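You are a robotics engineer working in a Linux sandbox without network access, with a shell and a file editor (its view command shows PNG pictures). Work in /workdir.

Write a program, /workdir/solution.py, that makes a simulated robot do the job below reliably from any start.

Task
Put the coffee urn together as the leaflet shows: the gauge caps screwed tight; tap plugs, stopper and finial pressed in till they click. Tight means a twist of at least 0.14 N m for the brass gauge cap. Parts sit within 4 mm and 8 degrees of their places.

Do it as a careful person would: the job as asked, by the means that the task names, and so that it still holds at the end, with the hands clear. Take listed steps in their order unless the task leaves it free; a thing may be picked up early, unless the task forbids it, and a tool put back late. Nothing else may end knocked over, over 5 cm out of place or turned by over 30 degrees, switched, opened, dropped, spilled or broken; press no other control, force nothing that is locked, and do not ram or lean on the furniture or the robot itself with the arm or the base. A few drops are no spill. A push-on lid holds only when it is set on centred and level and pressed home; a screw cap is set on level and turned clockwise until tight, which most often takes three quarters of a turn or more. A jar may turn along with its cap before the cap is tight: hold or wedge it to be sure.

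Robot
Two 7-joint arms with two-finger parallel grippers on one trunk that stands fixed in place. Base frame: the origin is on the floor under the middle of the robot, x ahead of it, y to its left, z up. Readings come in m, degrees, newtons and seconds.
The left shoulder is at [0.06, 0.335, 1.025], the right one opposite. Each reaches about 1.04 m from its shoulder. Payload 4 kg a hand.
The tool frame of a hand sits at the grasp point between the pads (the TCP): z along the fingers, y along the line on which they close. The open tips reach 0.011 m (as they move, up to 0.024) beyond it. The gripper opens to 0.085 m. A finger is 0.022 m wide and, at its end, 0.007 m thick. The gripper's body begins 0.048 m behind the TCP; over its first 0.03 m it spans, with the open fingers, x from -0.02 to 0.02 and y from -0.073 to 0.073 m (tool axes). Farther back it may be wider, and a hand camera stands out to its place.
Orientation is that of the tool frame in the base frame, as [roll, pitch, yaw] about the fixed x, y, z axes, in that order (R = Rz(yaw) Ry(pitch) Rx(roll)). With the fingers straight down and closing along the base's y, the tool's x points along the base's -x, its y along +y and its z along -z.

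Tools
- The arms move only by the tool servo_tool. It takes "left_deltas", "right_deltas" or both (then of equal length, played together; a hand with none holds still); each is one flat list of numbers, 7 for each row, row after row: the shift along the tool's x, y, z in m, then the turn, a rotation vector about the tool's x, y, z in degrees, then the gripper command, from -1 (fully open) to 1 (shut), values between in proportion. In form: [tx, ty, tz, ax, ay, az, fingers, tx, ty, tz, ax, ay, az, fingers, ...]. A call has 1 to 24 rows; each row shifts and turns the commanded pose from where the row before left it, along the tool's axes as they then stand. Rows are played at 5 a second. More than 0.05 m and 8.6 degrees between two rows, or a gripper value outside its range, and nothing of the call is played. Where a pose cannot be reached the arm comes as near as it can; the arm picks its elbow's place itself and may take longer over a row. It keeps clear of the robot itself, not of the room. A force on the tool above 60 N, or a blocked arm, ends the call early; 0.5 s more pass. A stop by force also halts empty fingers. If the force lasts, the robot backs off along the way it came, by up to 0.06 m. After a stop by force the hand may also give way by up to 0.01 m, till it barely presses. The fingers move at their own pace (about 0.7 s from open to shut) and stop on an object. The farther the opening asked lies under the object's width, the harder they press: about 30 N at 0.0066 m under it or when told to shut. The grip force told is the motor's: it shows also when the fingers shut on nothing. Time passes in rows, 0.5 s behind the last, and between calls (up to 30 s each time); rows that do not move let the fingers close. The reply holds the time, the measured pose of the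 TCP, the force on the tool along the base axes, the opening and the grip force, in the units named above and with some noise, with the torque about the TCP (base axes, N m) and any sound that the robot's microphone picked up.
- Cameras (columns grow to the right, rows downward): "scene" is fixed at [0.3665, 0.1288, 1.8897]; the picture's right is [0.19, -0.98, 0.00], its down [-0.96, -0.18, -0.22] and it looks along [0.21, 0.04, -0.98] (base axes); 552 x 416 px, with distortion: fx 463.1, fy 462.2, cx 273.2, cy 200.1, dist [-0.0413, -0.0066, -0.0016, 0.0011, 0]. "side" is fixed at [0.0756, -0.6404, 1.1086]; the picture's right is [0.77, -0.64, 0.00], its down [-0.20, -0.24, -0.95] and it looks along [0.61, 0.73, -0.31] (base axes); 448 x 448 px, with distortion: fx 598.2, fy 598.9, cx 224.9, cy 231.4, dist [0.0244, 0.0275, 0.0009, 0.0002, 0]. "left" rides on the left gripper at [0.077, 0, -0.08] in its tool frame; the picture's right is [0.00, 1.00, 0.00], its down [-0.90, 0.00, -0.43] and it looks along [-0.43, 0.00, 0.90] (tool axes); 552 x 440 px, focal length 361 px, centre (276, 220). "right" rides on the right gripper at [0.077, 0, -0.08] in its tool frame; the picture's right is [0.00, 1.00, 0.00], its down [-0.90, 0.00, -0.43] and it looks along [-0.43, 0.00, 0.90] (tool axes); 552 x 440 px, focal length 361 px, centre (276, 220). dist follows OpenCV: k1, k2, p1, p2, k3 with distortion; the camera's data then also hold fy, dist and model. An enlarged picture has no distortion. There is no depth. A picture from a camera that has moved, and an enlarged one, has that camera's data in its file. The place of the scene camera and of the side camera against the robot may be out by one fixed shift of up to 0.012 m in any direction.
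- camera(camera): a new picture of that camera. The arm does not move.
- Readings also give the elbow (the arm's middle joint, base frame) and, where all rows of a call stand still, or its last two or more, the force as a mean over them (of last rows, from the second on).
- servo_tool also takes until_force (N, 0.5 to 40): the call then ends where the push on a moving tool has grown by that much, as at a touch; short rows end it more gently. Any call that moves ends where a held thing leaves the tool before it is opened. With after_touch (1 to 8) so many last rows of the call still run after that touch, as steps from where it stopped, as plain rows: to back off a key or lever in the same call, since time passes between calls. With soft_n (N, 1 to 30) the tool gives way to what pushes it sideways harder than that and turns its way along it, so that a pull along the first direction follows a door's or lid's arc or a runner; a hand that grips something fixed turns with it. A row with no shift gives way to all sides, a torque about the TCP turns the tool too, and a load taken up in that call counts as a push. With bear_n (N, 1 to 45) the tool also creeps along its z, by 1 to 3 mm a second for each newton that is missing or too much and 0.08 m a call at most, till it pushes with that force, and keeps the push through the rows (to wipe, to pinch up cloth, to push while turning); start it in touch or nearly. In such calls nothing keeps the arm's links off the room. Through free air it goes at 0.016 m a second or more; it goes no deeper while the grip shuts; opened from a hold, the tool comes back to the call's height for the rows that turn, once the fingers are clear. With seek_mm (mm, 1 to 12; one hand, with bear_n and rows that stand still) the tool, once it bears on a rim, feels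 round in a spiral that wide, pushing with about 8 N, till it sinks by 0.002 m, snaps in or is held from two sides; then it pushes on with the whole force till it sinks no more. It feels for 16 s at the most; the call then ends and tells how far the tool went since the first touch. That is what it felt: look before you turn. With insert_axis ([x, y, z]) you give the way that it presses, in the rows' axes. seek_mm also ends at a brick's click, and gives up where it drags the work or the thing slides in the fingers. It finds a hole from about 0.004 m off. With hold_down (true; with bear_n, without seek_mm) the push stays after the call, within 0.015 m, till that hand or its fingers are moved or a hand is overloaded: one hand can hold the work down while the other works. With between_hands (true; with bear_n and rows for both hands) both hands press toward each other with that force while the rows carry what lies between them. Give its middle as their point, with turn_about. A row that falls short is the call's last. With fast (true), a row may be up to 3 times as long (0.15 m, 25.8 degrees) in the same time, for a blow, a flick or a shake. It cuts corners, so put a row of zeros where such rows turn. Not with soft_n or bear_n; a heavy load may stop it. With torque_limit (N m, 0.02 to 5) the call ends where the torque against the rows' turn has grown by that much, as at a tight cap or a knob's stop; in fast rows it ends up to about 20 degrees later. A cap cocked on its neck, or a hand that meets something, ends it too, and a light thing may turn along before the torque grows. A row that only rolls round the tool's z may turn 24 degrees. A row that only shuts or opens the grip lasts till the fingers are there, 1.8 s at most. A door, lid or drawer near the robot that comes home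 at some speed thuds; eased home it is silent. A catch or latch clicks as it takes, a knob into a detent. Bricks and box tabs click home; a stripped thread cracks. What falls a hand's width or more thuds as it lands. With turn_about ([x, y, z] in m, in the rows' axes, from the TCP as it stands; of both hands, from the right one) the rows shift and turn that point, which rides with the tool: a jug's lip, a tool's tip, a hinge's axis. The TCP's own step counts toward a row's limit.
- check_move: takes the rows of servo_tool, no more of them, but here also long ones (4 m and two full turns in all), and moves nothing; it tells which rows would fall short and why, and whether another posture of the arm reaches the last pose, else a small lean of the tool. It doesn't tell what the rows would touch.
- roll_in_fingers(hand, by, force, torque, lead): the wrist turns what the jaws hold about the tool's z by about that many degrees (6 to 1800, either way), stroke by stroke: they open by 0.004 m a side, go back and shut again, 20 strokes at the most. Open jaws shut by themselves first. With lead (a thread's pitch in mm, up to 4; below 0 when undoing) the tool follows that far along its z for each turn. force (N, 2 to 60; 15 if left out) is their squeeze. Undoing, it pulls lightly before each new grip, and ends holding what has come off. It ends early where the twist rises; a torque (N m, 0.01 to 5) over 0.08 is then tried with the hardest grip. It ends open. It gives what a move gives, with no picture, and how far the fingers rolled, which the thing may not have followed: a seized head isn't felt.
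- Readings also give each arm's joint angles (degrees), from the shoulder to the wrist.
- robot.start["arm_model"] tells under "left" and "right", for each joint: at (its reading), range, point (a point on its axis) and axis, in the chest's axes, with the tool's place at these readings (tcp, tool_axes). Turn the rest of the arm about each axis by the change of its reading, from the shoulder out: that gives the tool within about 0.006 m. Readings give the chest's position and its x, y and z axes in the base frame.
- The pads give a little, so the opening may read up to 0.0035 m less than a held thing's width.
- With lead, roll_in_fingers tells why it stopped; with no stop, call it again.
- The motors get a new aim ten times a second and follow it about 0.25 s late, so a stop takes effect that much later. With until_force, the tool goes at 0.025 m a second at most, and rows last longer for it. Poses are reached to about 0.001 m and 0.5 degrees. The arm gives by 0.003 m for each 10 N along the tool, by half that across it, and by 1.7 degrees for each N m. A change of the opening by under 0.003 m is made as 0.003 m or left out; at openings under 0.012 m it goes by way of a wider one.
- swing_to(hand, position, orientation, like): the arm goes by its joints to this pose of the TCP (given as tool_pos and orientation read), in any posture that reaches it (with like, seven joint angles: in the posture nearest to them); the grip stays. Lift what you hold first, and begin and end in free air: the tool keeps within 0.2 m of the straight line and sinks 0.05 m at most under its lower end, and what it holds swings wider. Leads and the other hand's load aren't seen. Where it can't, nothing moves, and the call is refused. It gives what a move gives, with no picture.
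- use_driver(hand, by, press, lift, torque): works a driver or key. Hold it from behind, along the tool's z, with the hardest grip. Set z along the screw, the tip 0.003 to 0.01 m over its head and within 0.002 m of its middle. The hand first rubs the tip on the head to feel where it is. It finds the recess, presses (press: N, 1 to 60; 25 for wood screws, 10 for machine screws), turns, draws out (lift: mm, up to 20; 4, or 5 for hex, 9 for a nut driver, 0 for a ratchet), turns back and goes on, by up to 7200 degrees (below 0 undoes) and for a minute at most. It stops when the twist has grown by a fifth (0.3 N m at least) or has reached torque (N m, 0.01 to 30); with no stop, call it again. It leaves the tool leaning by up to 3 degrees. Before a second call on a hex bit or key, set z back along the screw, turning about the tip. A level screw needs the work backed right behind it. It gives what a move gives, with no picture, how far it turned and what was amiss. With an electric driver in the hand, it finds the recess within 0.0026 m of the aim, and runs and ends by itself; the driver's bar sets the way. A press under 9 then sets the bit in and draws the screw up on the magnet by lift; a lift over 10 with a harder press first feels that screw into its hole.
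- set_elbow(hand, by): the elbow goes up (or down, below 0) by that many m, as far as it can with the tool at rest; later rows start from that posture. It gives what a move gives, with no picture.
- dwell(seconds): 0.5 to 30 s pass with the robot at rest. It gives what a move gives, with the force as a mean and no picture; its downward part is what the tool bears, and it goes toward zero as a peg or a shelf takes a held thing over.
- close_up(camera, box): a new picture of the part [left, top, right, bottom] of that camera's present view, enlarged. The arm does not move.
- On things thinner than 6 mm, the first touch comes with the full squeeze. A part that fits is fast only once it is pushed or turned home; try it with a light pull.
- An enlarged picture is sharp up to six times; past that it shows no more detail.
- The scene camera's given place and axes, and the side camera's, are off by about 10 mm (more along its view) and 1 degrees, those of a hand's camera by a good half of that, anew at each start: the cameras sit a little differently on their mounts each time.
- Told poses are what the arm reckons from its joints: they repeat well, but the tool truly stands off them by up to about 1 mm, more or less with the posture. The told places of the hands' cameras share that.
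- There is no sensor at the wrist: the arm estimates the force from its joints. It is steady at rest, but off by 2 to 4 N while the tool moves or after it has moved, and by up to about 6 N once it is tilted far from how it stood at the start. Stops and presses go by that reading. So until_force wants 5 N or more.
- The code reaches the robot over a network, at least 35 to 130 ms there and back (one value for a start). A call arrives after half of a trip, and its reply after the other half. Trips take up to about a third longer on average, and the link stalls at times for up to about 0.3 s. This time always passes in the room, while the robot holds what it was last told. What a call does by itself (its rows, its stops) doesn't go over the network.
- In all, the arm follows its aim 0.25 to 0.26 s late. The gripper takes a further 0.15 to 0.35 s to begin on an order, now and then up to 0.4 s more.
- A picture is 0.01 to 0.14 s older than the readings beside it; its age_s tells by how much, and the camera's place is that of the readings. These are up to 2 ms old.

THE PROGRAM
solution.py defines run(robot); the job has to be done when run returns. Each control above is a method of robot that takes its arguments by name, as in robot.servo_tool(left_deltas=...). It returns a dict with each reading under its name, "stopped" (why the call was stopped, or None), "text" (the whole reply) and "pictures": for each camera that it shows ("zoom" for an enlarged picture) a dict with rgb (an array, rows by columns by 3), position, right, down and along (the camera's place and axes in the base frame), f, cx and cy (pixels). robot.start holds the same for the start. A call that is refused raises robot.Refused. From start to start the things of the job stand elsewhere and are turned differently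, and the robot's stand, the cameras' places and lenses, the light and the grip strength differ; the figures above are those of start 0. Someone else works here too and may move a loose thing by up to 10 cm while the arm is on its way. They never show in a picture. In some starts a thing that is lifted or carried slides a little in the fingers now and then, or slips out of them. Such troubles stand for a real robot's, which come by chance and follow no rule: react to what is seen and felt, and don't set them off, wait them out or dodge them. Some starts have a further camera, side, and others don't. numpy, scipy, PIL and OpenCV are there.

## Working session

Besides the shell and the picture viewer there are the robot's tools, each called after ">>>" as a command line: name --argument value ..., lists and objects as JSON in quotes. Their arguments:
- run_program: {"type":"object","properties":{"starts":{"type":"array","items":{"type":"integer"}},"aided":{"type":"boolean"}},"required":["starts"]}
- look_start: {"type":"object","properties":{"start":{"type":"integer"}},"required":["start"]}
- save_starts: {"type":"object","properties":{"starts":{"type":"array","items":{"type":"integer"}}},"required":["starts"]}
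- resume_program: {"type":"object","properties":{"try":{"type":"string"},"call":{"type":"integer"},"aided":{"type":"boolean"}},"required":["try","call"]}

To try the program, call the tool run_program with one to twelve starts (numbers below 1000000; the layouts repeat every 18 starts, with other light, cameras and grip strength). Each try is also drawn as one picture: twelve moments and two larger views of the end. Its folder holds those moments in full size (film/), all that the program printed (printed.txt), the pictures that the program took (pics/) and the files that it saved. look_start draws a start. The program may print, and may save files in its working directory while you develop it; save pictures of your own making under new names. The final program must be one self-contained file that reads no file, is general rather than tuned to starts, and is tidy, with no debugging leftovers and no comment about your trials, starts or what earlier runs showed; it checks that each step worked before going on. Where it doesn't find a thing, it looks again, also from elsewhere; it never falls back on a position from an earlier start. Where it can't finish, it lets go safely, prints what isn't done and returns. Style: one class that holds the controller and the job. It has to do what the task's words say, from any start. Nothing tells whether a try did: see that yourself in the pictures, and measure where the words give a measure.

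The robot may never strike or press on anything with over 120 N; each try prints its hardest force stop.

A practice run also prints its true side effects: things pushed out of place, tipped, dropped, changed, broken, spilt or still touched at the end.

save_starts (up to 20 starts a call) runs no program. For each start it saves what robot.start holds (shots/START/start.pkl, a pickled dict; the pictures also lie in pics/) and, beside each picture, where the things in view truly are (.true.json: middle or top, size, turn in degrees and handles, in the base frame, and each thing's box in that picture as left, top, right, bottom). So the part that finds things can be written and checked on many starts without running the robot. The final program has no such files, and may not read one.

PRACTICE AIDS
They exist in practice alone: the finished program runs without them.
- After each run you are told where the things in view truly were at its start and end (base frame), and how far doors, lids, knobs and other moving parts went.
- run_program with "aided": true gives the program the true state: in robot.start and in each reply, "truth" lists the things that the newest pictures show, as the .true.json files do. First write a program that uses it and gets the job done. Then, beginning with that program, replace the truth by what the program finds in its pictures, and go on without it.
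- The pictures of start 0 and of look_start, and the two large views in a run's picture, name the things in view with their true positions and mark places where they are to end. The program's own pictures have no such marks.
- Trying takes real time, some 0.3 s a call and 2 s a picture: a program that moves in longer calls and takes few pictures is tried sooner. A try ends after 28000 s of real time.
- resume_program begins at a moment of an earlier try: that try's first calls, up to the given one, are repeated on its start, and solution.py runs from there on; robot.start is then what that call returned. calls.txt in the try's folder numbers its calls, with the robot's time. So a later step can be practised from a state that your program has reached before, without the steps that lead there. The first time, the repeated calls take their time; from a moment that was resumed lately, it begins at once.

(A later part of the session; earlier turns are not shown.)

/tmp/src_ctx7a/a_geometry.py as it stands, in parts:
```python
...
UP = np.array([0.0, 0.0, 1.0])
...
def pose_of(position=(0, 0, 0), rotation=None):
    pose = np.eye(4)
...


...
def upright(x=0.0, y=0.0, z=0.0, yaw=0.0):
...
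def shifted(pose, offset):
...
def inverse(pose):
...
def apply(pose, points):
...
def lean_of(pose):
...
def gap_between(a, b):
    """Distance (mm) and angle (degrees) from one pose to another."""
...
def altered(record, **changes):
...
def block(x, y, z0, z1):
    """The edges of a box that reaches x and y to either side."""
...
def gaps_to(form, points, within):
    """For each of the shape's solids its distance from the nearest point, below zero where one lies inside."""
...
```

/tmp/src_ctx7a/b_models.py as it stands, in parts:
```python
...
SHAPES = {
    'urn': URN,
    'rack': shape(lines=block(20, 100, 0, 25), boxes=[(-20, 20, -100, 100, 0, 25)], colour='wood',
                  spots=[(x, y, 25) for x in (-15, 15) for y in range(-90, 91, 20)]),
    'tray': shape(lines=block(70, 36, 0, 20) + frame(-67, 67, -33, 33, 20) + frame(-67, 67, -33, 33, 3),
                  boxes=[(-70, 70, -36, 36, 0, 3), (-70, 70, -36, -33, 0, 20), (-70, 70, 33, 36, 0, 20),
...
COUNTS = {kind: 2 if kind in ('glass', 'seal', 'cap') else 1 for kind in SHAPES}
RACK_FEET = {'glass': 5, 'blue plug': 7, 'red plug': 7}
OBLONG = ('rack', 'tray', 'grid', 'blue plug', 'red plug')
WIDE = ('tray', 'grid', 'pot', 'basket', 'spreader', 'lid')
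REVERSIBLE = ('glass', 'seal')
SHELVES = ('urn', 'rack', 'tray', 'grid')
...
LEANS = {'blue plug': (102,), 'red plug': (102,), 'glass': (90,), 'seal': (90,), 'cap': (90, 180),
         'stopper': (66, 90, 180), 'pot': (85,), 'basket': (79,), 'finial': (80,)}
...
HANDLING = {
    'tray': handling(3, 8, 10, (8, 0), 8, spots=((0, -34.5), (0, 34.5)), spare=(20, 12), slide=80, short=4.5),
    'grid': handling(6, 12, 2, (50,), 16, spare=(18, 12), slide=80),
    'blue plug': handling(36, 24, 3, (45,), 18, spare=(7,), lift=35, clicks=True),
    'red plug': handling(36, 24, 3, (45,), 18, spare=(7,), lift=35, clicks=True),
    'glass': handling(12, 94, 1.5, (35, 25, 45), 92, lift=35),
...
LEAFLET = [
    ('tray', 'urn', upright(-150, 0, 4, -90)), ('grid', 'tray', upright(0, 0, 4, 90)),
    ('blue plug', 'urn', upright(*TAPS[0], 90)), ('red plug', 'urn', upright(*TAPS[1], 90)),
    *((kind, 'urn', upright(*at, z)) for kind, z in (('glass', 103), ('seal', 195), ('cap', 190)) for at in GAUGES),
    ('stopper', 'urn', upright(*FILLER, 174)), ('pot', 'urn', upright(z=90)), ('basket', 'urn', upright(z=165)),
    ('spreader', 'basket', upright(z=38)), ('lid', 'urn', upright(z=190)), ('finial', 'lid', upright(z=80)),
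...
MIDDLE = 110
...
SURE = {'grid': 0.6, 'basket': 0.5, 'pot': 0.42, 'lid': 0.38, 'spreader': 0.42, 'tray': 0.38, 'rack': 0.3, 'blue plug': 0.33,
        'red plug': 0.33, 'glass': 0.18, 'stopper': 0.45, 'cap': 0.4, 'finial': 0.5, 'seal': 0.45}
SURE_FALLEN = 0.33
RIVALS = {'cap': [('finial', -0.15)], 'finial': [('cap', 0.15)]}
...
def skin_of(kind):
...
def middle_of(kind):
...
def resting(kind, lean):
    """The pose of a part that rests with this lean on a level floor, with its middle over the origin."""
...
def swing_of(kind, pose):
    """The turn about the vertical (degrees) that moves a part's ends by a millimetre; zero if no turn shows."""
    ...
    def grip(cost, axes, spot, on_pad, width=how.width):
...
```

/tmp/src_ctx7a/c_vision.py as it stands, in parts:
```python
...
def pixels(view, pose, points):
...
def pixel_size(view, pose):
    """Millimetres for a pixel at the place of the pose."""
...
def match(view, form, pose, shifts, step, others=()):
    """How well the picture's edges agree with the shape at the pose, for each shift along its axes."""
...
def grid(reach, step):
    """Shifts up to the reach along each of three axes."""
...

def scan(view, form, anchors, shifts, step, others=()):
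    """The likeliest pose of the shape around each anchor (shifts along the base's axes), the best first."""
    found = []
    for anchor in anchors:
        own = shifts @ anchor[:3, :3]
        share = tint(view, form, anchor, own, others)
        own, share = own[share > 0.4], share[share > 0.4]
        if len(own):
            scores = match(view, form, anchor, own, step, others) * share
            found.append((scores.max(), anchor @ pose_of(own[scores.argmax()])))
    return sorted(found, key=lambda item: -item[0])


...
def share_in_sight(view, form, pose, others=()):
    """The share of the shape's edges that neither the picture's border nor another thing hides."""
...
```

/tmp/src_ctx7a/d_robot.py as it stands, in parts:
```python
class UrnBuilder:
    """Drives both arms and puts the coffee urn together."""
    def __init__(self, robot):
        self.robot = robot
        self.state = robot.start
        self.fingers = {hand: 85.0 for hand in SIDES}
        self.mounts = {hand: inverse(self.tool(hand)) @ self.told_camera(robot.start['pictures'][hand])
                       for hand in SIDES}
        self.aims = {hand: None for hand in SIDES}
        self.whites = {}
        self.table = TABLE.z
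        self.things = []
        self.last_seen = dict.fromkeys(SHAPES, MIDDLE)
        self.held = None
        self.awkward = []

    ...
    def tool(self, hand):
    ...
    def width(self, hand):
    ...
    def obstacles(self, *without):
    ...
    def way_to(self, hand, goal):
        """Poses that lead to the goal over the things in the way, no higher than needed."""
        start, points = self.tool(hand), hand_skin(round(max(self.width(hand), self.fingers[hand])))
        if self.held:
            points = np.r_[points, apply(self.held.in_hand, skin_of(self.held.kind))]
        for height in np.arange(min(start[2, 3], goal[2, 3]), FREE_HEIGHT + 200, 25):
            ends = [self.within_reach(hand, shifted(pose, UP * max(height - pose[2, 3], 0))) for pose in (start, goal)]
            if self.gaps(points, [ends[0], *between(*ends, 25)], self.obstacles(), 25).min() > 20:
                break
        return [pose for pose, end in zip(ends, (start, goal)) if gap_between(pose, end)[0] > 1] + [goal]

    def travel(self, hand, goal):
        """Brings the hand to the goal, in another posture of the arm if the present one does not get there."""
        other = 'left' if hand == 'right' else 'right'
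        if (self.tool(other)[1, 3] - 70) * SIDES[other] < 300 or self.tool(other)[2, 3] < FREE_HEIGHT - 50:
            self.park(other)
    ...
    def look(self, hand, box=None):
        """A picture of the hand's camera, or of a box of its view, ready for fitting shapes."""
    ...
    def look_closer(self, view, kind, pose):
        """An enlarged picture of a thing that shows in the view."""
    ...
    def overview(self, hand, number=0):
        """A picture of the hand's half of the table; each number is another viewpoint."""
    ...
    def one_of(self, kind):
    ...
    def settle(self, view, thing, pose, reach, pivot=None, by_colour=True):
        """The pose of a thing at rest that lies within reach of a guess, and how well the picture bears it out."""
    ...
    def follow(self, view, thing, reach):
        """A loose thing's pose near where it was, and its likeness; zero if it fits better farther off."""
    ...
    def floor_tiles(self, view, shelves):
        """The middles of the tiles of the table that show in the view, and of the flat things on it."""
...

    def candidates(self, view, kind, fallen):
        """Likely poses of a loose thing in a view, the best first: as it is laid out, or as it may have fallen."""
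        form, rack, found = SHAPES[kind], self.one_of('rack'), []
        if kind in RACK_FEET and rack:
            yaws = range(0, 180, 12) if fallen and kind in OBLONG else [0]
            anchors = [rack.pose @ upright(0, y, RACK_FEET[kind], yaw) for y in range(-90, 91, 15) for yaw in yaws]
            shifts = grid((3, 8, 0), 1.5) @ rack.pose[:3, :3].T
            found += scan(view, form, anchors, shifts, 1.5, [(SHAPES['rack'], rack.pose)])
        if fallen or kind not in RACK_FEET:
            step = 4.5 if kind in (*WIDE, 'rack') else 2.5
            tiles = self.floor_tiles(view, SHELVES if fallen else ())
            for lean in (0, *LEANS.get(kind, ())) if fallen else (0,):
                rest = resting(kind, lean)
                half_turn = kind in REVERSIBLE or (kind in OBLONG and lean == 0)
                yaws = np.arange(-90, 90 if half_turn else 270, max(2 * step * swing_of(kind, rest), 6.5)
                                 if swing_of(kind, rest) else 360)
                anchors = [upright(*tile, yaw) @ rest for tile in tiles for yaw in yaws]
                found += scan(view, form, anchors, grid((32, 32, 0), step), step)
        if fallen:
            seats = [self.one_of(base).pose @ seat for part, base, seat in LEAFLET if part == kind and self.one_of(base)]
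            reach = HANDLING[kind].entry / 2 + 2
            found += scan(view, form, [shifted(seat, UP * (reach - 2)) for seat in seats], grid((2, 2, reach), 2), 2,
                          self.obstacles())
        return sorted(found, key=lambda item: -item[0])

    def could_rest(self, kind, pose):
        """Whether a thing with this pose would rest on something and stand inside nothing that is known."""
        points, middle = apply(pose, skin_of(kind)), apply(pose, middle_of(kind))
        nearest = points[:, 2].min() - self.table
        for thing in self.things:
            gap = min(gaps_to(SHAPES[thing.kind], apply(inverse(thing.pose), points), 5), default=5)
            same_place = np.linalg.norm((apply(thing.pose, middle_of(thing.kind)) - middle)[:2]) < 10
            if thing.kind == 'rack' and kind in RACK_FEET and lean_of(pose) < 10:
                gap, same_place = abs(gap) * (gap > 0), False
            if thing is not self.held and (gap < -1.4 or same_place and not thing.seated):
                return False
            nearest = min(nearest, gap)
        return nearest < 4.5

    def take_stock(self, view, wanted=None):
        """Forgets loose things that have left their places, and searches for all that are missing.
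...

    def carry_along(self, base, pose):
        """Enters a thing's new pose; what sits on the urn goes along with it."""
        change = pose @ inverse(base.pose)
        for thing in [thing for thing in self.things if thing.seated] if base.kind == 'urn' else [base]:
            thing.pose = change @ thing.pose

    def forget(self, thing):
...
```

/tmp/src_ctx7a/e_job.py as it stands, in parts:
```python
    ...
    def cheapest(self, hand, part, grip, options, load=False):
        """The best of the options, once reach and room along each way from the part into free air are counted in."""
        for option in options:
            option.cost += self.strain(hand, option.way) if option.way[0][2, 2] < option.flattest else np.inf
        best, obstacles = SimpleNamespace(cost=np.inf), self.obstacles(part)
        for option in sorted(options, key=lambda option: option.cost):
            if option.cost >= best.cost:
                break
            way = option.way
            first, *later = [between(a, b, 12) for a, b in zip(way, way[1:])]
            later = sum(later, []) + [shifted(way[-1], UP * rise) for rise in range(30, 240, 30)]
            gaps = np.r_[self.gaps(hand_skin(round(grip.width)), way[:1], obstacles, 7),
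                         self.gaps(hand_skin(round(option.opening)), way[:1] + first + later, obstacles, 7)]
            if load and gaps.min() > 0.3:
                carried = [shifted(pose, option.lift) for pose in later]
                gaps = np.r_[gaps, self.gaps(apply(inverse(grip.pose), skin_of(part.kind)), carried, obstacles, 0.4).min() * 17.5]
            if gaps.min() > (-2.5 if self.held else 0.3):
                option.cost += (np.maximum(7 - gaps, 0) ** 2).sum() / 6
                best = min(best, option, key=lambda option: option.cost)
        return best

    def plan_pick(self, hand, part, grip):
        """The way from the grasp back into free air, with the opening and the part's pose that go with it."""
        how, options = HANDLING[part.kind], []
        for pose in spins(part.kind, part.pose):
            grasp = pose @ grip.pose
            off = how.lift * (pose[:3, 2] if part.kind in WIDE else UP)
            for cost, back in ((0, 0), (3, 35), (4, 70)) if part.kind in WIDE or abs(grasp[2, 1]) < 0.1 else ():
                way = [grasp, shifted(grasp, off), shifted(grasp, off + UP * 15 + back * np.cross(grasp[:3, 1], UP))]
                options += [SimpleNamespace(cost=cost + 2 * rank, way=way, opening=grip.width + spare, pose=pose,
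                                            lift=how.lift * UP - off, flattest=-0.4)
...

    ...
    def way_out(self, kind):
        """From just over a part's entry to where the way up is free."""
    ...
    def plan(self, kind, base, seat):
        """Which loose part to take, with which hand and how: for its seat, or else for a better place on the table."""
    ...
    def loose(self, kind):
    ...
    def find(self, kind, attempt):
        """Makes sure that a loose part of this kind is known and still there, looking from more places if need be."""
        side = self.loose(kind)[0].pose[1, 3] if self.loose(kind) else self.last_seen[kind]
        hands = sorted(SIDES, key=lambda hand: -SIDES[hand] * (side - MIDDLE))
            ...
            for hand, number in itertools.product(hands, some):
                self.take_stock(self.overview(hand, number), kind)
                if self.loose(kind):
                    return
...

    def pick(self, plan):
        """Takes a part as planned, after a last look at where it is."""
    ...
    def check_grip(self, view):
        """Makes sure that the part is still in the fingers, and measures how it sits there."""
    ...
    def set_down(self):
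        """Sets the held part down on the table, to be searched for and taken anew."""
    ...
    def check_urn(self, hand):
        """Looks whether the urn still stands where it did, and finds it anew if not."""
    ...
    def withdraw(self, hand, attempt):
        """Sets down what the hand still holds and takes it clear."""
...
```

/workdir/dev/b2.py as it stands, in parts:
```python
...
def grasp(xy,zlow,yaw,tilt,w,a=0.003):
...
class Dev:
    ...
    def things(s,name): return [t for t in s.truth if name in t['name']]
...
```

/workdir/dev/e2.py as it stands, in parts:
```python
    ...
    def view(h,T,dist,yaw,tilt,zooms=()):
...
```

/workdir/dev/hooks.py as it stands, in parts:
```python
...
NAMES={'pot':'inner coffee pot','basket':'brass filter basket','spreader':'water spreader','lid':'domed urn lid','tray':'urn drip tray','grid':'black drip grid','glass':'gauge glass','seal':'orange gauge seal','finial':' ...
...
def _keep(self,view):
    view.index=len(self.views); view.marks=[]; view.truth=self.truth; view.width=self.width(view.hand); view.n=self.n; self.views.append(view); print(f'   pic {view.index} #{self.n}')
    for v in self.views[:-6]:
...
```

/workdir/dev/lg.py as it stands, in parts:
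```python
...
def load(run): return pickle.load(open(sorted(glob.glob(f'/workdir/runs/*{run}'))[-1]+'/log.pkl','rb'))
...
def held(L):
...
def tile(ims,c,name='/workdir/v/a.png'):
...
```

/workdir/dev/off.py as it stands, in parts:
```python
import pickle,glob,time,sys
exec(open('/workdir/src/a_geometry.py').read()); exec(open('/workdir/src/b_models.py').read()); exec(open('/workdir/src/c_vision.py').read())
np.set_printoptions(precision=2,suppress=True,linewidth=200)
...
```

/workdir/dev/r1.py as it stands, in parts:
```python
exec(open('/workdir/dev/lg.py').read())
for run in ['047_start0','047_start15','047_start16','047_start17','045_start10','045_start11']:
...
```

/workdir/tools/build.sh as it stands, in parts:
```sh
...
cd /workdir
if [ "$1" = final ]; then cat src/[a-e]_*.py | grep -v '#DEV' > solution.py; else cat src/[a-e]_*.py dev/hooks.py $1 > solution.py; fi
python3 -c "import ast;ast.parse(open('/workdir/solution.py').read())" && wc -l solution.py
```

```bash
cd /workdir && python3 - <<'E'
import re
def sub(path, old, new, cnt=1):
    s=open(path).read(); assert s.count(old)>=1,(path,old); open(path,'w').write(s.replace(old,new) if cnt==0 else s.replace(old,new,cnt))
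B,C,D,E='src/b_models.py','src/c_vision.py','src/d_robot.py','src/e_job.py'
sub(B,"lines=block(20, 100, 0, 25), boxes=[(-20, 20, -100, 100, 0, 25)]","lines=block(22.5, 100, 0, 25), boxes=[(-22.5, 22.5, -100, 100, 0, 25)]")
sub(B,"RACK_FEET = {'glass': 5, 'blue plug': 7, 'red plug': 7}\n","RACK_FEET = {'glass': 5, 'blue plug': 7, 'red plug': 7}\nRACK_HOLES = {75: 'glass', 28: 'glass', -22: 'blue plug', -78: 'red plug'}\n")
sub(C,'''def scan(view, form, anchors, shifts, step, others=()):
    """The likeliest pose of the shape around each anchor (shifts along the base's axes), the best first."""''','''def scan(view, form, anchors, shifts, step, others=(), peaks=1):
    """The likeliest poses of the shape around each anchor (shifts along the base's axes), the best first."""''')
sub(C,'''        if len(own):
            scores = match(view, form, anchor, own, step, others) * share
            found.append((scores.max(), anchor @ pose_of(own[scores.argmax()])))
''','''        scores = match(view, form, anchor, own, step, others) * share if len(own) else share
        for _ in range(peaks):
            if scores.max(initial=0) > 0:
                best = own[scores.argmax()]
                found.append((scores.max(), anchor @ pose_of(best)))
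                scores[np.linalg.norm(own - best, axis=1) < 15] = 0
''')
s=open(D).read()
a=s.index("    def candidates(self"); b=s.index("    def carry_along")
s=s[:a]+'''    def candidates(self, view, kind, fallen):
        """Likely poses of a loose thing in a view, the best first: as it is laid out, or as it may have fallen."""
        form, rack, found = SHAPES[kind], self.one_of('rack'), []
        if kind in RACK_FEET and rack:
            yaws = range(0, 180, 12) if fallen and kind in OBLONG else [0]
            anchors = [rack.pose @ upright(0, y, RACK_FEET[kind], yaw) for y, owner in RACK_HOLES.items()
                       if fallen or owner == kind for yaw in yaws]
            found += scan(view, form, anchors, grid((1, 1, 0), 1), 1.5, [(SHAPES['rack'], rack.pose)])
        if fallen or kind not in RACK_FEET:
            step = 4.5 if kind in (*WIDE, 'rack') else 2.5
            tiles = self.floor_tiles(view, SHELVES if fallen else ())
            for lean in (0, *LEANS.get(kind, ())) if fallen else (0,):
                rest, swing = resting(kind, lean), swing_of(kind, resting(kind, lean))
                half_turn = kind in REVERSIBLE or (kind in OBLONG and lean == 0)
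                yaws = np.arange(-90, 90 if half_turn else 270, max(2 * step * swing, 6.5)) if swing else [0]
                anchors = [upright(*tile, yaw) @ rest for tile in tiles for yaw in yaws]
                found += scan(view, form, anchors, grid((32, 32, 0), step), step, peaks=2)
        if fallen:
            reach = HANDLING[kind].entry / 2 + 2
            anchors = [self.one_of(base).pose @ shifted(seat, UP * (reach - 2)) for part, base, seat in LEAFLET
                       if part == kind and self.one_of(base)]
            found += scan(view, form, anchors, grid((2, 2, reach), 2), 2, self.obstacles())
        return sorted(found, key=lambda item: -item[0])

    def in_hole(self, kind, pose):
        """Whether a thing with this pose stands in one of the rack's holes."""
        rack = self.one_of('rack')
        return (rack is not None and kind in RACK_FEET and lean_of(pose) < 10
                and any(gap_between(rack.pose @ upright(0, y, RACK_FEET[kind]), pose)[0] < 4.5 for y in RACK_HOLES))

    def could_rest(self, kind, pose):
        """Whether a thing with this pose would rest on something and stand inside nothing that is known."""
        points, middle = apply(pose, skin_of(kind)), apply(pose, middle_of(kind))
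        nearest = points[:, 2].min() - self.table
        for thing in [thing for thing in self.things if thing is not self.held]:
            if thing.kind == 'rack' and self.in_hole(kind, pose):
                nearest = 0
                continue
            gap = min(gaps_to(SHAPES[thing.kind], apply(inverse(thing.pose), points), 5), default=5)
            same_place = np.linalg.norm((apply(thing.pose, middle_of(thing.kind)) - middle)[:2]) < 10
            if gap < -1.4 or same_place and (thing.kind == kind or not thing.seated and thing.kind not in SHELVES):
                return False
            nearest = min(nearest, gap)
        return nearest < 4.5

    def take_stock(self, view):
        """Forgets loose things that have left their places, and searches for all that are missing."""
        for thing in [thing for thing in self.things if not thing.seated and thing is not self.held]:
            if share_in_sight(view, SHAPES[thing.kind], thing.pose, self.obstacles(thing)) > 0.5:
                quality = self.follow(view, thing, 2)[1]
                if quality < 0.6 * SURE[thing.kind]:
                    quality = self.follow(self.look_closer(view, thing.kind, thing.pose), thing, 3)[1]
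                if quality < 0.6 * SURE[thing.kind]:
                    self.note('gone', thing.kind, quality)  #DEV
                    self.forget(thing)
        for kind in SURE:
            self.search(view, kind, fallen=False)

    def search(self, view, kind, fallen):
        """Takes a closer look at the likeliest candidates for the missing things of a kind."""
        missing, tried = COUNTS[kind] - sum(thing.kind == kind for thing in self.things), []
        for score, pose in self.candidates(view, kind, fallen) if missing else ():
            if missing == 0 or len(tried) > 5 or score < 0.08:
                break
            middle = apply(pose, middle_of(kind))
            if all(np.linalg.norm(middle - other) > 8 for other in tried) and self.could_rest(kind, pose):
                tried.append(middle)
                missing -= self.confirm(view, kind, pose, fallen or kind in self.last_seen)

    def fit_near(self, view, kind, guess):
        return self.settle(view, SimpleNamespace(kind=kind), guess, 1.6 if self.in_hole(kind, guess) else 4.5)

    def best_fit(self, view, kind, guess, fallen):
        """The pose near a guess that the view bears out best, of all the ways in which a fallen part may rest."""
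        guesses = {}
        for _, pose in self.candidates(view, kind, True) if fallen and kind in HANDLING else ():
            way = round(lean_of(pose) / 5), round(pose[2, 3] / 4)
            offset = apply(pose, middle_of(kind)) - apply(guess, middle_of(kind))
            if way not in guesses and np.hypot(*offset[:2]) < 25 and self.could_rest(kind, pose):
                guesses[way] = pose
        fits = [self.fit_near(view, kind, pose) for pose in (guess, *guesses.values())]
        if fallen: self.note('fits', kind, [(round(lean_of(p)), round(p[2, 3] - self.table), q) for p, q in fits])  #DEV
        return max(fits, key=lambda fit: fit[1])

    def confirm(self, view, kind, guess, fallen):
        """Enters a candidate among the known things if a closer look bears it out."""
        pose, rough = self.fit_near(view, kind, guess)
        if rough < 0.6 * SURE[kind] or share_in_sight(view, SHAPES[kind], pose, self.obstacles()) < 0.4:
            return False
        close = self.look_closer(view, kind, pose)
        pose, quality = self.best_fit(close, kind, guess if self.in_hole(kind, guess) else pose, fallen)
        bars = [self.best_fit(close, rival, pose, fallen)[1] + lead for rival, lead in RIVALS.get(kind, ())]
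        self.note('confirm', kind, pose[:3, 3], lean_of(pose), rough, quality, bars, self.true(kind, pose))  #DEV
        if quality < max([SURE[kind], SURE_FALLEN * (fallen and not self.in_hole(kind, pose)), *bars]):
            return False
        self.things.append(SimpleNamespace(kind=kind, seated=False, pose=pose))
        return True

'''+s[b:]
open(D,'w').write(s)
sub(D,"self.last_seen = dict.fromkeys(SHAPES, MIDDLE)","self.last_seen = {}")
sub(E,"else self.last_seen[kind]","else self.last_seen.get(kind, MIDDLE)")
sub(E,'''                self.take_stock(self.overview(hand, number), kind)
''','''                view = self.overview(hand, number)
                self.take_stock(view)
                if kind in self.last_seen or not self.loose(kind):
                    self.search(view, kind, fallen=True)
''')
sub(E,'''            if load and gaps.min() > 0.3:
                carried = [shifted(pose, option.lift) for pose in later]
                gaps = np.r_[gaps, self.gaps(apply(inverse(grip.pose), skin_of(part.kind)), carried, obstacles, 0.4).min() * 17.5]
            if gaps.min() > (-2.5 if self.held else 0.3):
                option.cost += (np.maximum(7 - gaps, 0) ** 2).sum() / 6
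                best = min(best, option, key=lambda option: option.cost)
''','''            if gaps.min() < (-2.5 if self.held else 0.3):
                continue
            carried = [shifted(pose, option.lift) @ inverse(grip.pose) for pose in later] if load else []
            if not load or self.gaps(skin_of(part.kind), carried, obstacles, 1).min() > -1:
                option.cost += (np.maximum(7 - gaps, 0) ** 2).sum() / 6
                best = min(best, option, key=lambda option: option.cost)
''')
sub(E,'''            for cost, back in ((0, 0), (3, 35), (4, 70)) if part.kind in WIDE or abs(grasp[2, 1]) < 0.1 else ():
                way = [grasp, shifted(grasp, off), shifted(grasp, off + UP * 15 + back * np.cross(grasp[:3, 1], UP))]
''','''            back = np.cross(grasp[:3, 1], UP)
            retreats = [(0, 0 * back), (3, 35 * back), (4, 70 * back)] + [(9, self.way_out(part.kind))] * (how.slide > 0)
            for cost, retreat in retreats if part.kind in WIDE or abs(grasp[2, 1]) < 0.1 else ():
                way = [grasp, shifted(grasp, off), shifted(grasp, off + UP * 15 + retreat)]
''')
sub(E,'''        if self.held:
            self.check_grip(self.look(self.held.hand))
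            if self.held.final:
                self.check_urn(self.held.hand)
        while not (self.held and self.held.final):
            if self.held:
                self.set_down()
                raise RuntimeError(f'the {kind} has to be taken anew')
            self.find(kind, attempt)
            self.pick(self.plan(kind, base, seat))
        part = self.held
''','''        if self.held is None:
            self.find(kind, attempt)
            self.pick(self.plan(kind, base, seat))
        else:
            self.check_grip(self.look(self.held.hand))
            if self.held.final:
                self.check_urn(self.held.hand)
        part = self.held
        if not part.final:
            self.set_down()
            raise RuntimeError(f'the {kind} has to be taken anew')
''')
sub('dev/hooks.py',"view.n=self.n;","view.n=self.n; view.things=[altered(t) for t in self.things]; view.table=self.table;")
E
cat > dev/drop.py <<'E'

# ---- forced drops
import random
DROPS={}
FUSE=(3,22)
_call3=UrnBuilder.call
def _call4(self,control,**k):
    part=self.held
    if control=='servo_tool' and part is not None and DROPS.get(part.kind) and 'until_force' not in k and 'bear_n' not in k:
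        h=part.hand; key=h+'_deltas'
        if key in k:
            rows=np.array(k[key]).reshape(-1,7)
            if not hasattr(part,'fuse'): part.fuse=self.rng.randint(*FUSE)
            if np.abs(rows[:,:3]).max()>1e-4:
                if part.fuse<len(rows):
                    DROPS[part.kind]-=1; i=part.fuse; del part.fuse
                    rows=rows[:i+3].copy(); rows[max(i-1,0):,6]=1-(max(self.width(h),part.grip.width)+4)/42.5
                    rows=np.r_[rows,[[0]*6+[rows[-1,6]]]]
                    _call3(self,control,**{key:rows[:24].ravel().tolist()})
                    r=_call3(self,control,**{key:[0.]*6+[1-self.fingers[h]/42.5]})
                    self.note('!','forced drop',part.kind,self.tool(h)[:3,3])
                    return {**r,'stopped':'the held thing left the tool'}
                part.fuse-=len(rows)
    return _call3(self,control,**k)
UrnBuilder.call=_call4
_init=UrnBuilder.__init__
def _init2(self,robot):
    _init(self,robot); self.rng=random.Random(int(abs(robot.start['left_tool_pos'][0]*1e5)+np.asarray(robot.start['pictures']['left']['rgb']).sum()))
UrnBuilder.__init__=_init2
_persist=UrnBuilder.persist
def _persist2(self,attempts,step,*a):
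    try: return _persist(self,attempts,step,*a)
    except Exception as e:
        if step.__name__!='put_in' or not isinstance(e,(RuntimeError,LookupError)) or isinstance(e,(KeyError,IndexError)): raise
        print('GAVE UP',a[0],e)
        for t in self.truth:
            if t['name']==NAMES[a[0]]: print('TRUE',t['name'],t['centre'],t['tilt'],t['yaw'])
        if self.held: self.withdraw(self.held.hand,0)
        self.held=None
        self.skip=True
        return SimpleNamespace(kind='none')
UrnBuilder.persist=_persist2
_tighten=UrnBuilder.tighten
UrnBuilder.tighten=lambda self,cap,attempt: None
E
cat > /tmp/y.py <<'E'
DROPS.update({k:1 for k in ('tray','grid','blue plug','red plug','glass','seal','cap','stopper','pot','basket','spreader','lid','finial')})
E
cat dev/drop.py /tmp/y.py > /tmp/x.py; tools/build.sh /tmp/x.py
```

```text
1651 solution.py
```

>>> run_program --starts '[16,15]' --aided true

```text
start 16: the program ran to its end; ended at 6215 s after 2056 calls; force stops 0; side effects: urn stopper on the floor; urn pot was dropped, not set down; urn basket was dropped, not set down; urn tray was dropped, not set down; urn lid was dropped, not set down; picture: runs/048_start16/film.png
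truly, at the start (base frame, m): inner coffee pot middle [0.777, 0.278, 0.78], turned -91.0 degrees; brass filter basket middle [0.712, 0.458, 0.75], turned -118.0 degrees; water spreader middle [0.546, 0.477, 0.733], turned -91.0 degrees; domed urn lid middle [0.886, -0.196, 0.765], turned -122.0 degrees; urn drip tray middle [0.552, 0.32, 0.73], turned -92.0 degrees; black drip grid middle [0.648, 0.277, 0.734], turned -83.0 degrees; gauge glass middle [0.615, -0.112, 0.777], turned -84.0 degrees; orange gauge seal middle [0.563, -0.036, 0.724], turned -108.0 degrees; gauge glass middle [0.619, -0.159, 0.777], turned -84.0 degrees; orange gauge seal middle [0.539, -0.118, 0.724], turned -111.0 degrees; brass finial middle [0.86, -0.037, 0.738], turned -114.0 degrees; brass gauge cap middle [0.647, -0.054, 0.734], turned -90.0 degrees; blue tap plug middle [0.624, -0.209, 0.748], turned -84.0 degrees; brass gauge cap middle [0.541, -0.173, 0.734], turned -74.0 degrees; red tap plug middle [0.63, -0.264, 0.748], turned -84.0 degrees; black filler stopper middle [0.545, -0.24, 0.734], turned -81.0 degrees
truly, at the end (base frame, m): inner coffee pot middle [0.715, 0.112, 0.87], turned -117.0 degrees; brass filter basket middle [0.714, 0.113, 0.915], turned -165.0 degrees; water spreader middle [0.712, 0.113, 0.936], turned -119.0 degrees; domed urn lid middle [0.715, 0.11, 0.955], turned -81.0 degrees; urn drip tray middle [0.564, 0.113, 0.734], turned -91.0 degrees; black drip grid middle [0.614, 0.232, 0.746], turned -99.0 degrees; gauge glass middle [0.608, -0.112, 0.777], turned -68.0 degrees; orange gauge seal middle [0.623, 0.069, 0.919], turned -165.0 degrees; gauge glass middle [0.623, 0.152, 0.876], turned -61.0 degrees; orange gauge seal middle [0.622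, 0.152, 0.919], turned -74.0 degrees; brass finial middle [0.885, -0.047, 0.733], turned -113.0 degrees; brass gauge cap middle [0.622, 0.152, 0.924], turned -75.0 degrees; blue tap plug middle [0.566, 0.153, 0.831], turned 89.0 degrees; brass gauge cap middle [0.626, 0.139, 0.74], turned -62.0 degrees; red tap plug middle [0.576, 0.024, 0.741], turned -101.0 degrees; black filler stopper middle [-0.54, -1.458, 0.015], turned 79.0 degrees
Trying again: the pot has slipped out of the fingers.
Trying again: the left hand did not get where it should: the held thing left the tool.
Trying again: the basket has slipped out of the fingers.
Trying again: the spreader has slipped out of the fingers.
Trying again: the right hand did not get where it should: the held thing left the tool.
Trying again: the lid has slipped out of the fingers.
Trying again: the right hand did not get where it should: the held thing left the tool.
Trying again: the finial has slipped out of the fingers.
GAVE UP finial the finial is nowhere to be seen
TRUE brass finial [0.885, -0.047, 0.733] 80 -113.0
The coffee urn is put together.
spent {'servo_tool': (632, 499), 'swing_to': (75, 78), 'check_move': (338, 323), 'camera': (391, 169), 'close_up': (620, 737)} 10040 cpu 7965

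start 15: the program ran to its end; ended at 2383 s after 1102 calls; force stops 0; side effects: urn basket was dropped, not set down; urn tray was dropped, not set down; urn lid was dropped, not set down; urn pot was dropped, not set down; picture: runs/048_start15/film.png
truly, at the start (base frame, m): inner coffee pot middle [0.762, 0.296, 0.78], turned -89.0 degrees; brass filter basket middle [0.718, 0.487, 0.75], turned -88.0 degrees; water spreader middle [0.587, 0.495, 0.733], turned -108.0 degrees; domed urn lid middle [0.851, -0.157, 0.765], turned -94.0 degrees; urn drip tray middle [0.534, 0.289, 0.73], turned -89.0 degrees; black drip grid middle [0.631, 0.282, 0.734], turned -95.0 degrees; gauge glass middle [0.652, -0.136, 0.777], turned -91.0 degrees; orange gauge seal middle [0.559, -0.052, 0.724], turned -97.0 degrees; gauge glass middle [0.652, -0.183, 0.777], turned -91.0 degrees; orange gauge seal middle [0.508, -0.052, 0.724], turned -81.0 degrees; brass finial middle [0.726, -0.089, 0.738], turned -55.0 degrees; brass gauge cap middle [0.608, -0.061, 0.734], turned -73.0 degrees; blue tap plug middle [0.651, -0.233, 0.748], turned -91.0 degrees; brass gauge cap middle [0.589, -0.175, 0.734], turned -110.0 degrees; red tap plug middle [0.65, -0.289, 0.748], turned -91.0 degrees; black filler stopper middle [0.521, -0.273, 0.734], turned -113.0 degrees
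truly, at the end (base frame, m): inner coffee pot middle [0.716, 0.109, 0.87], turned -127.0 degrees; brass filter basket middle [0.717, 0.11, 0.915], turned -100.0 degrees; water spreader middle [0.716, 0.11, 0.936], turned -138.0 degrees; domed urn lid middle [0.717, 0.109, 0.955], turned -73.0 degrees; urn drip tray middle [0.565, 0.109, 0.734], turned -90.0 degrees; black drip grid middle [0.566, 0.109, 0.742], turned -89.0 degrees; gauge glass middle [0.623, 0.149, 0.875], turned -60.0 degrees; orange gauge seal middle [0.594, 0.054, 0.747], turned -105.0 degrees; gauge glass middle [0.583, -0.016, 0.726], turned 55.0 degrees; orange gauge seal middle [0.623, 0.149, 0.919], turned -75.0 degrees; brass finial middle [0.717, 0.109, 1.009], turned -44.0 degrees; brass gauge cap middle [0.623, 0.07, 0.924], turned -74.0 degrees; blue tap plug middle [0.567, 0.15, 0.831], turned -91.0 degrees; brass gauge cap middle [0.623, 0.15, 0.924], turned -101.0 degrees; red tap plug middle [0.567, 0.07, 0.831], turned -90.0 degrees; black filler stopper middle [0.717, 0.011, 0.908], turned -15.0 degrees
Trying again: the left hand did not get where it should: the held thing left the tool.
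Trying again: the pot has slipped out of the fingers.
Trying again: the left hand did not get where it should: the held thing left the tool.
Trying again: the basket has slipped out of the fingers.
Trying again: the left hand did not get where it should: the held thing left the tool.
Trying again: the spreader has slipped out of the fingers.
Trying again: the right hand did not get where it should: the held thing left the tool.
Trying again: the lid has slipped out of the fingers.
Trying again: the right hand did not get where it should: the held thing left the tool.
Trying again: the finial has slipped out of the fingers.
The coffee urn is put together.
spent {'servo_tool': (485, 350), 'swing_to': (40, 56), 'check_move': (201, 134), 'camera': (269, 115), 'close_up': (106, 118), 'dwell': (1, 0)} 2753 cpu 1874
```

```bash
cd /workdir && python3 tools/s.py 048_start15 | cut -c1-420; grep TRUE runs/048_start15/out.txt
```

```text
048_start15
p30 tray l c10 T0 b0.71 g0.68 <! forced drop tray [521.9 244.9 904.6]> !! Trying again: the left hand did not get where it should: the held thing left the tool. !! Trying again: the tray has slipped out of the fingers.
p36 tray l c9 T0 b0.75 g0.71 B0.69 g0.74 g0.80 h-1.1[0.1 0.1 2.4] B0.68 S[-152.0 -0.4 5.3] 0.68
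p43 grid l c15 T50 b0.71 g0.94 <! forced drop grid [556.3 207.5 983.4]> !! Trying again: the left hand did not get where it should: the held thing left the tool. !! Trying again: the grid has slipped out of the fingers.
p48 grid l c15 T50 b0.90 g0.93 g0.80[-2.8 0.4 -0.6] <slid [2.0 0.1 -6.8] 1.61> B0.79 g0.49 <slid [-2.2 0.0 -0.0] 0.03> h1.0
p55 blue plug r c6 T45 b0.39[2.4 0.3 0.6] g0.45 <! forced drop blue plug [637.9 -232.6 949.0]> !! Trying again: the right hand did not get where it should: the held thing left the tool. !! Trying again: the blue plug has slipped out of the fingers.
p61 blue plug r c5 T45 b0.40 g0.49 g0.41 B0.66 g0.37 B0.65 h4.3 *snap S[0.4 0.6 -0.9] 0.44 0.59
p68 red plug r c1 T45 b0.41 g0.43 <! forced drop red plug [555.2 69.9 900.6]> !! Trying again: the right hand did not get where it should: the held thing left the tool. !! Trying again: the red plug has slipped out of the fingers.
p78 red plug r c123 T90 <! lean 102.00 final False w 36 world 12.00> b0.52t3 <! set down 102.00 11.90 | true-est [0.9 1.0 0.9] tilt 3> !! Trying again: the red plug has to be taken anew.
p86 red plug r c47 T90 <! lean 102.00 final True w 36 world 12.00> b0.50t3 g0.47t2 g0.47t3 B0.71 g0.45t3 B0.69 h4.0t4 *snap S[0.3 0.3 -1.0] 0.67 0.65
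p93 glass r c8 T35 b0.49 g0.56 <! forced drop glass [626.3 46.3 1069.4]> !! Trying again: the right hand did not get where it should: the held thing left the tool. !! Trying again: the glass has slipped out of the fingers.
p98 glass r c8 T35 b0.53 g0.56 g0.56 B0.72 g0.49 B0.72 h-0.5 S[0.7 0.6 0.1] 0.55 0.18
p109 glass l c12 T45 b0.01[-327.1 -331.7 103.9] !! Trying again: the glass is not where it was. !! Trying again: there is no room to take the glass.
p122 glass l c58 T90 <! lean 90.00 final True w 12 world 0.00> b0.00[89.4 -101.9 149.5]t90 !! Trying again: the glass is not where it was. !! Trying again: there is no room to take the glass. !! Trying again: there is no room to take the glass. !! Trying again: there is no room to take the glass. !! Trying again: there is no room to take the glass. !! Trying again: there is no room to take the glass. !! Trying again:
p237 seal r c11 T30 b0.84 g0.74 <! forced drop seal [608.3 117.6 972.6]> !! Trying again: the right hand did not get where it should: the held thing left the tool. !! Trying again: the seal has slipped out of the fingers.
p241 seal r c11 T30 b0.83 g0.72 g0.62 B0.72 g0.66 B0.72 h0.0t3 S[-0.8 -0.2 -1.0] 0.79 0.77
p250 seal l c51 T90 <! lean 90.00 final True w 18.70 world 0.00> b0.08[16.6 -588.0 190.1]t90 !! Trying again: the seal is not where it was. !! GAVE UP seal the seal is nowhere to be seen !! TRUE orange gauge seal [0.594, 0.054, 0.747] 18 -105.0 !! TRUE orange gauge seal [0.622, 0.15, 0.919] 0 -75.0
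p267 cap r c1 T25 b0.70 <! forced drop cap [584.6 -175.8 797.7]> !! Trying again: the cap has slipped out of the fingers.
p271 cap r c1 T25 b0.72 g0.69 g0.72 B0.73 g0.69 B0.73 h-0.0 S[-0.1 -0.1 0.2] 0.75 0.72
p278 cap r c0 T25 b0.67 g0.64 g0.65 B0.66 g0.64 B0.68 h-0.6 S[-0.2 0 0] 0.66 0.64
p285 stopper r c12 T40 b0.69 <! forced drop stopper [515.5 -282.2 797.4]> !! Trying again: the stopper has slipped out of the fingers.
p289 stopper r c87 T150 <! lean 180.00 final False w 29.60 world 30.00> b0.59 <! set down 90.00 60.20 | true-est [0.0 0.0 -0.6] tilt 0> !! Trying again: the stopper has to be taken anew. !! Trying again: there is no room to take the stopper. !! Trying again: there is no room to take the stopper.
p301 stopper r c48 T90 <! lean 90.00 final True w 29.60 world 0.00> b0.59 g0.46 g0.50 B0.72 g0.47 B0.70 h1.0 *snap S[-0.3 -0.2 -0.2] 0.83 0.27
p308 pot l c4 T30 b0.66 g0.59 <! forced drop pot [722.6 162.1 1069.8]> !! Trying again: the left hand did not get where it should: the held thing left the tool. !! Trying again: the pot has slipped out of the fingers.
p318 pot l c8 T30 b0.66 g0.57 g0.58t2 g0.59t2 h93.6t2 SEEK h2.2 S[-0.8 -0.6 -0.9] 0.66 0.64
p325 basket l c1 T30 b0.77 g0.67 <! forced drop basket [700.0 529.2 1036.0]> !! Trying again: the left hand did not get where it should: the held thing left the tool. !! Trying again: the basket has slipped out of the fingers.
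p331 basket l c1 T30 b0.77 g0.63t2 <slid [0.5 -1.1 1.7] 1.85> g0.68 g0.68 h-0.7 S[-0.3 0.1 -0.4] 0.73 0.74
p338 spreader l c8 T20 b0.61 g0.66 <! forced drop spreader [647.8 301.4 999.4]> !! Trying again: the left hand did not get where it should: the held thing left the tool. !! Trying again: the spreader has slipped out of the fingers.
p343 spreader l c8 T20 b0.60 g0.66 g0.68 B0.66 g0.74 B0.60 h1.6 S[-1.2 0.3 -0.1] 0.47 0.72
p350 lid r c1 T35 b0.51 g0.63 <! forced drop lid [814.0 -98.9 1051.1]> !! Trying again: the right hand did not get where it should: the held thing left the tool. !! Trying again: the lid has slipped out of the fingers.
p355 lid r c2 T45 b0.49 g0.60 g0.66 g0.66 h-0.2 S[-0.4 0.6 0] 0.72 0.72
p362 finial r c1 T35 b0.58 g0.61 g0.57t3 B0.65 g0.53t3 B0.68 <! forced drop finial [710.1 106.3 1049.7]> !! Trying again: the right hand did not get where it should: the held thing left the tool. !! Trying again: the finial has slipped out of the fingers. <#1072 the held thing left the tool>
p369 finial l c0 T35 b0.71 g0.53 g0.44 B0.62 g0.57 B0.65 h-0.1 *snap S[-0.9 -0.6 -2.0] 0.69 0.45[0.5 1.0 3.0] !! The coffee urn is put together.
TRUE gauge glass [0.623, 0.15, 0.875] 0 -59.0
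TRUE gauge glass [0.583, -0.016, 0.726] 90 55.0
TRUE orange gauge seal [0.594, 0.054, 0.747] 18 -105.0
TRUE orange gauge seal [0.622, 0.15, 0.919] 0 -75.0
```

```bash
cd /workdir && python3 tools/s.py 048_start16 | sed 's/!! Trying again: the [a-z]* hand did not get where it should: the held thing left the tool.//; s/!! Trying again: the [a-z ]* has slipped out of the fingers.//; s/Trying again: //g; s/there is no room to take/NOROOM/g' | cut -c1-330; grep TRUE runs/048_start16/out.txt; ls -la runs/048_start16/log.pkl
```

```text
048_start16
p27 tray l c11 T0 b0.70 g0.66 <! forced drop tray [547.8 236.2 930.3]>  
p35 tray l c9 T0 b0.75 g0.67 B0.71 g0.74 g0.78t2 h-1.1 B0.69 S[-151.2 1.2 4.8] 0.71
p42 grid l c14 T50 b0.84 g0.87 <! forced drop grid [518.9 156.4 983.3]>   <check left hand would fall short: row 1 (row 1: joint 7 at its end (1 is at the shoulder);> !! GAVE UP grid the grid is nowhere to be seen !! TRUE black drip grid [0.615, 0.221, 0.746] 19 -100.0
p79 blue plug r c7 T45 b0.43 g0.54 <! forced drop blue plug [588.2 -45.5 949.3]>   <gone glass 0.07>
p96 blue plug r c62 T90 <! lean 102.00 final True w 36 world 12.00> b0.52t3 g0.46t4 g0.42t3 B0.63 g0.41[-1.7 1.2 2.6]t3 B0.62 h4.6[-1.6 1.0 2.3]t4 g0.28[-1.6 1.0 2.3]t4 B0.61 h4.6[-1.4 0.9 2.4]t4 *snap S[0.5 0 -0.9] 0.50 0.66
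p104 red plug r c2 T45 b0.38 g0.48 <! forced drop red plug [555.3 69.3 897.7]>   !! NOROOM the red plug. !! NOROOM the red plug. !! NOROOM the red plug. !! NOROOM the red plug. !! NOROOM the red plug. !! NOROOM the red plug. !! NOROOM the red plug. !! NOROOM the red plug. !! NOROOM the red plug. !! GAVE UP red plug NOROOM the re
p204 glass r c8 T35 b0.45 <! forced drop glass [613.6 -159.9 893.7]> 
p209 glass r c8 T35 b0.48 g0.63 g0.70 B0.71 g0.65 B0.68 h-0.2 S[1.0 0.4 3.0] 0.56 0.26 !! NOROOM the glass. !! NOROOM the glass. !! NOROOM the glass. !! NOROOM the glass. !! NOROOM the glass. !! NOROOM the glass. !! NOROOM the glass. !! NOROOM the glass. !! NOROOM the glass. !! NOROOM the glass. !! NOROOM the glass. !! GAVE UP g
p424 seal r c11 T30 b0.78 g0.70 <! forced drop seal [617.8 145.6 977.8]>  
p429 seal r c12 T30 b0.79 g0.72 g0.62 B0.70 g0.65 B0.70 h0.0[-0.6 -0.7 5.9]t25 <! 17.90 | true-est [-0.5 -0.2 9.0] tilt 27> !! the seal got stuck on the end of the glass. <! set down 0.00 29.95 | true-est [2.0 1.0 0.2] tilt 0> !! the seal has to be taken anew.
p438 seal r c11 T30 b0.75 g0.76 g0.68 B0.71 g0.67 B0.69 h0.0t6 S[0.4 0.6 -1.0] 0.80 0.72 !! NOROOM the seal. !! NOROOM the seal.
p450 seal l c54 T90 <! lean 90.00 final True w 18.70 world 0.00> b0.02[83.4 -197.9 3.3]t90 !! the seal is not where it was.
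p455 seal l c77 T40 b0.01[-55.5 -105.7 4.1] !! the seal is not where it was.
p459 seal r c40 T40 b0.67 g0.31 g0.63 B0.63 g0.66 B0.63 h0.0 S[0.6 -1.2 0] 0.82 0.70
p466 cap r c1 T25 b0.00[-16.1 99.0 0.9] !! the cap is not where it was.
p469 cap r c1 T25 b0.64 g0.61 <! forced drop cap [618.2 146.7 987.1]>  
p476 cap r c1 T25 b0.63 g0.61 g0.72 B0.66 g0.72 B0.66 h12.7 SEEK h-0.8 S[1.4 2.8 0] 0.75 0.69 !! NOROOM the cap. !! NOROOM the cap. !! NOROOM the cap. !! NOROOM the cap. <gone glass 0.03> !! NOROOM the cap. <gone glass 0.03> !! NOROOM the cap. !! NOROOM the cap. !! NOROOM the cap. !! NOROOM the cap. !! NOROOM the cap. !! NOROOM 
p721 stopper r c11 T40 b0.61 g0.56 <! forced drop stopper [611.8 -133.8 972.1]>   <gone glass 0.03> !! NOROOM the stopper. <gone glass 0.03>
p815 stopper l c14 T40 <! lean 66.00 final True w 29.60 world 26.00> b0.09[-1145.5 -1747.3 -719.3]t24 !! the stopper is not where it was. <gone glass 0.03> !! NOROOM the stopper. <gone glass 0.03> !! GAVE UP stopper the stopper is nowhere to be seen !! TRUE black filler stopper [-0.54, -1.458, 0.015] 90 79.0
p889 pot l c4 T30 b0.65 g0.63 <! forced drop pot [762.0 302.6 1090.7]>  
p898 pot l c4 T30 b0.68 g0.56 g0.60 B0.46 g0.58 h0.3 S[0.9 -1.4 2.1] 0.65 0.65
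p907 basket l c1 T30 b0.79 g0.71t2 <! forced drop basket [716.1 191.0 1036.3]>  
p914 basket l c1 T30 b0.73 g0.67t2 <slid [0.9 -1.3 1.5] 1.82> g0.73 g0.72 h1.0 S[0.4 -0.3 1.0] 0.77 0.77
p923 spreader l c8 T20 b0.65 <! forced drop spreader [543.1 476.7 795.6]> 
p928 spreader l c8 T20 b0.64 g0.67 g0.71 B0.62 g0.77 B0.62 h1.8 S[-2.3 0.1 1.0] 0.49 0.73
p935 lid r c1 T35 b0.50 g0.59 <! forced drop lid [709.1 108.8 1059.4]>  
p950 lid r c2 T45 b0.57 g0.57 g0.55 g0.57 h5.2 SEEK h0.3 S[0.7 -2.4 0.9] 0.64 0.66 <gone glass 0.01>
p958 finial r c2 T45 b0.66 g0.70 <! forced drop finial [849.2 -41.8 889.2]>   <gone glass 0.04> !! GAVE UP finial the finial is nowhere to be seen !! TRUE brass finial [0.885, -0.047, 0.733] 80 -113.0 !! The coffee urn is put together.
TRUE black drip grid [0.615, 0.221, 0.746] 19 -100.0
TRUE red tap plug [0.576, 0.023, 0.741] 3 -101.0
TRUE gauge glass [0.621, -0.106, 0.777] 13 -68.0
TRUE gauge glass [0.624, 0.149, 0.875] 0 -63.0
TRUE brass gauge cap [0.622, 0.152, 0.924] 0 -75.0
TRUE brass gauge cap [0.626, 0.139, 0.74] 168 -63.0
TRUE black filler stopper [-0.54, -1.458, 0.015] 90 79.0
TRUE brass finial [0.885, -0.047, 0.733] 80 -113.0
-rw-r--r-- 1 agent agent 325590461 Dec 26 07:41 runs/048_start16/log.pkl
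```

```bash
cd /workdir && rm runs/048_start16/log.pkl.bak 2>/dev/null; for r in $(ls runs | grep -E '^0(3[0-9]|4[0-7])'); do f=runs/$r/out.txt; [ -f $f ] && ! grep -q 'forced drop' $f && echo "$r picks=$(grep -c '^   pick' $f) $(grep -E 'slipped|left the tool' $f | grep -v 'did not get' | sed -E 's/ e\[.*(left the tool).*/ LEFT/; s/Trying again: the //; s/ has slipped.*//' | cut -c1-50 | tr '\n' ';')"; done; du -sh runs; df -h /workdir | tail -1
```

```text
032_start10 picks=1 
032_start3 picks=17 
032_start4 picks=2 
032_start5 picks=17 #469 t=935 l [663.6 221.9 1001.5] LEFT;spreader: the spreader;
032_start6 picks=16 
032_start7 picks=2 #90 t=174 l [518.9 106.3 932.8] LEFT;tray: the tray;#111 t=228 r [448.5 110.0 768.1] LEFT;
032_start8 picks=2 
032_start9 picks=17 
033_start10 picks=12 seal: the seal;
033_start4 picks=17 
033_start7 picks=2 
033_start8 picks=2 
034_start10 picks=0 
034_start4 picks=0 
034_start8 picks=0 
035_start10 picks=8 #262 t=363 r [633.1 -32.0 747.1]  F[0.2 0.0 0.5] w;seal: the seal;
035_start11 picks=16 #88 t=149 l [637.0 292.0 794.7] LEFT;grid: the grid;
035_start12 picks=17 seal: the seal;
035_start7 picks=18 #97 t=157 l [635.2 284.9 915.1] LEFT;grid: the grid;seal: the seal;#252 t=382 r [522.3 -41.7 747.8]  F[-0.5 0.4 -3.1];
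035_start8 picks=17 seal: the seal;
036_start12 picks=0 
036_start8 picks=0 
037_start12 picks=0 
038_start12 picks=0 
038_start8 picks=0 
045_start10 picks=16 
045_start11 picks=18 #238 t=347 r [622.7 148.9 951.6]  F[-1.9 -1.3 2.1];#353 t=590 r [642.1 -64.7 785.0] LEFT;cap: the cap;
045_start13 picks=18 #215 t=301 r [536.8 -56.4 747.3]  F[2.2 1.1 2.8] w;#216 t=302 r [536.7 -56.4 770.4] LEFT;seal: the seal;#419 t=750 l [714.9 394.5 1037.3] LEFT;basket: the basket;
045_start14 picks=19 
045_start15 picks=11 
046_start0 picks=1 
047_start0 picks=16 
047_start15 picks=18 
047_start16 picks=16 
047_start17 picks=18 
5.1G	runs
/dev/vda        252G  6.6G   75G   9% /
```

```bash
cd /workdir && cat > dev/f1.py <<'E'
exec(open('/workdir/dev/lg.py').read())
def crops(L,lo,hi,pos,n=6,half=75):
    out=[]; seen=[]
    for d in L[lo:hi]:
        if d['f']>400: continue
        v=SimpleNamespace(**d); p=pixels(v,np.eye(4),np.array(pos,float))
        if (p>10).all() and (p<(542,430)).all() and all(np.linalg.norm(d['tool'][:3,3]-s)>20 for s in seen):
            seen.append(d['tool'][:3,3]); im=cv2.imdecode(d['png'],1)[...,::-1]
            h=half/pixel_size(v,pose_of(pos)); M=np.array([[110/h,0,110-p[0]*110/h],[0,110/h,110-p[1]*110/h]])
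            c=cv2.warpAffine(im,M,(220,220),flags=cv2.INTER_CUBIC); cv2.putText(c,str(d['index']),(2,12),0,.4,(0,255,255)); out.append(c)
    return (out+[np.zeros((220,220,3),np.uint8)]*n)[:n]
ims=[]
L=load('048_start15')
ims+=crops(L,104,237,(583,-16,726))+crops(L,246,267,(594,54,747))
L=load('048_start16')
ims+=crops(L,44,79,(615,221,746),half=110)+crops(L,106,204,(576,23,741))+crops(L,482,721,(626,139,740))+crops(L,959,1100,(885,-47,733))
tile(ims,6)
E
python3 dev/f1.py
```

```text
(no output)
```

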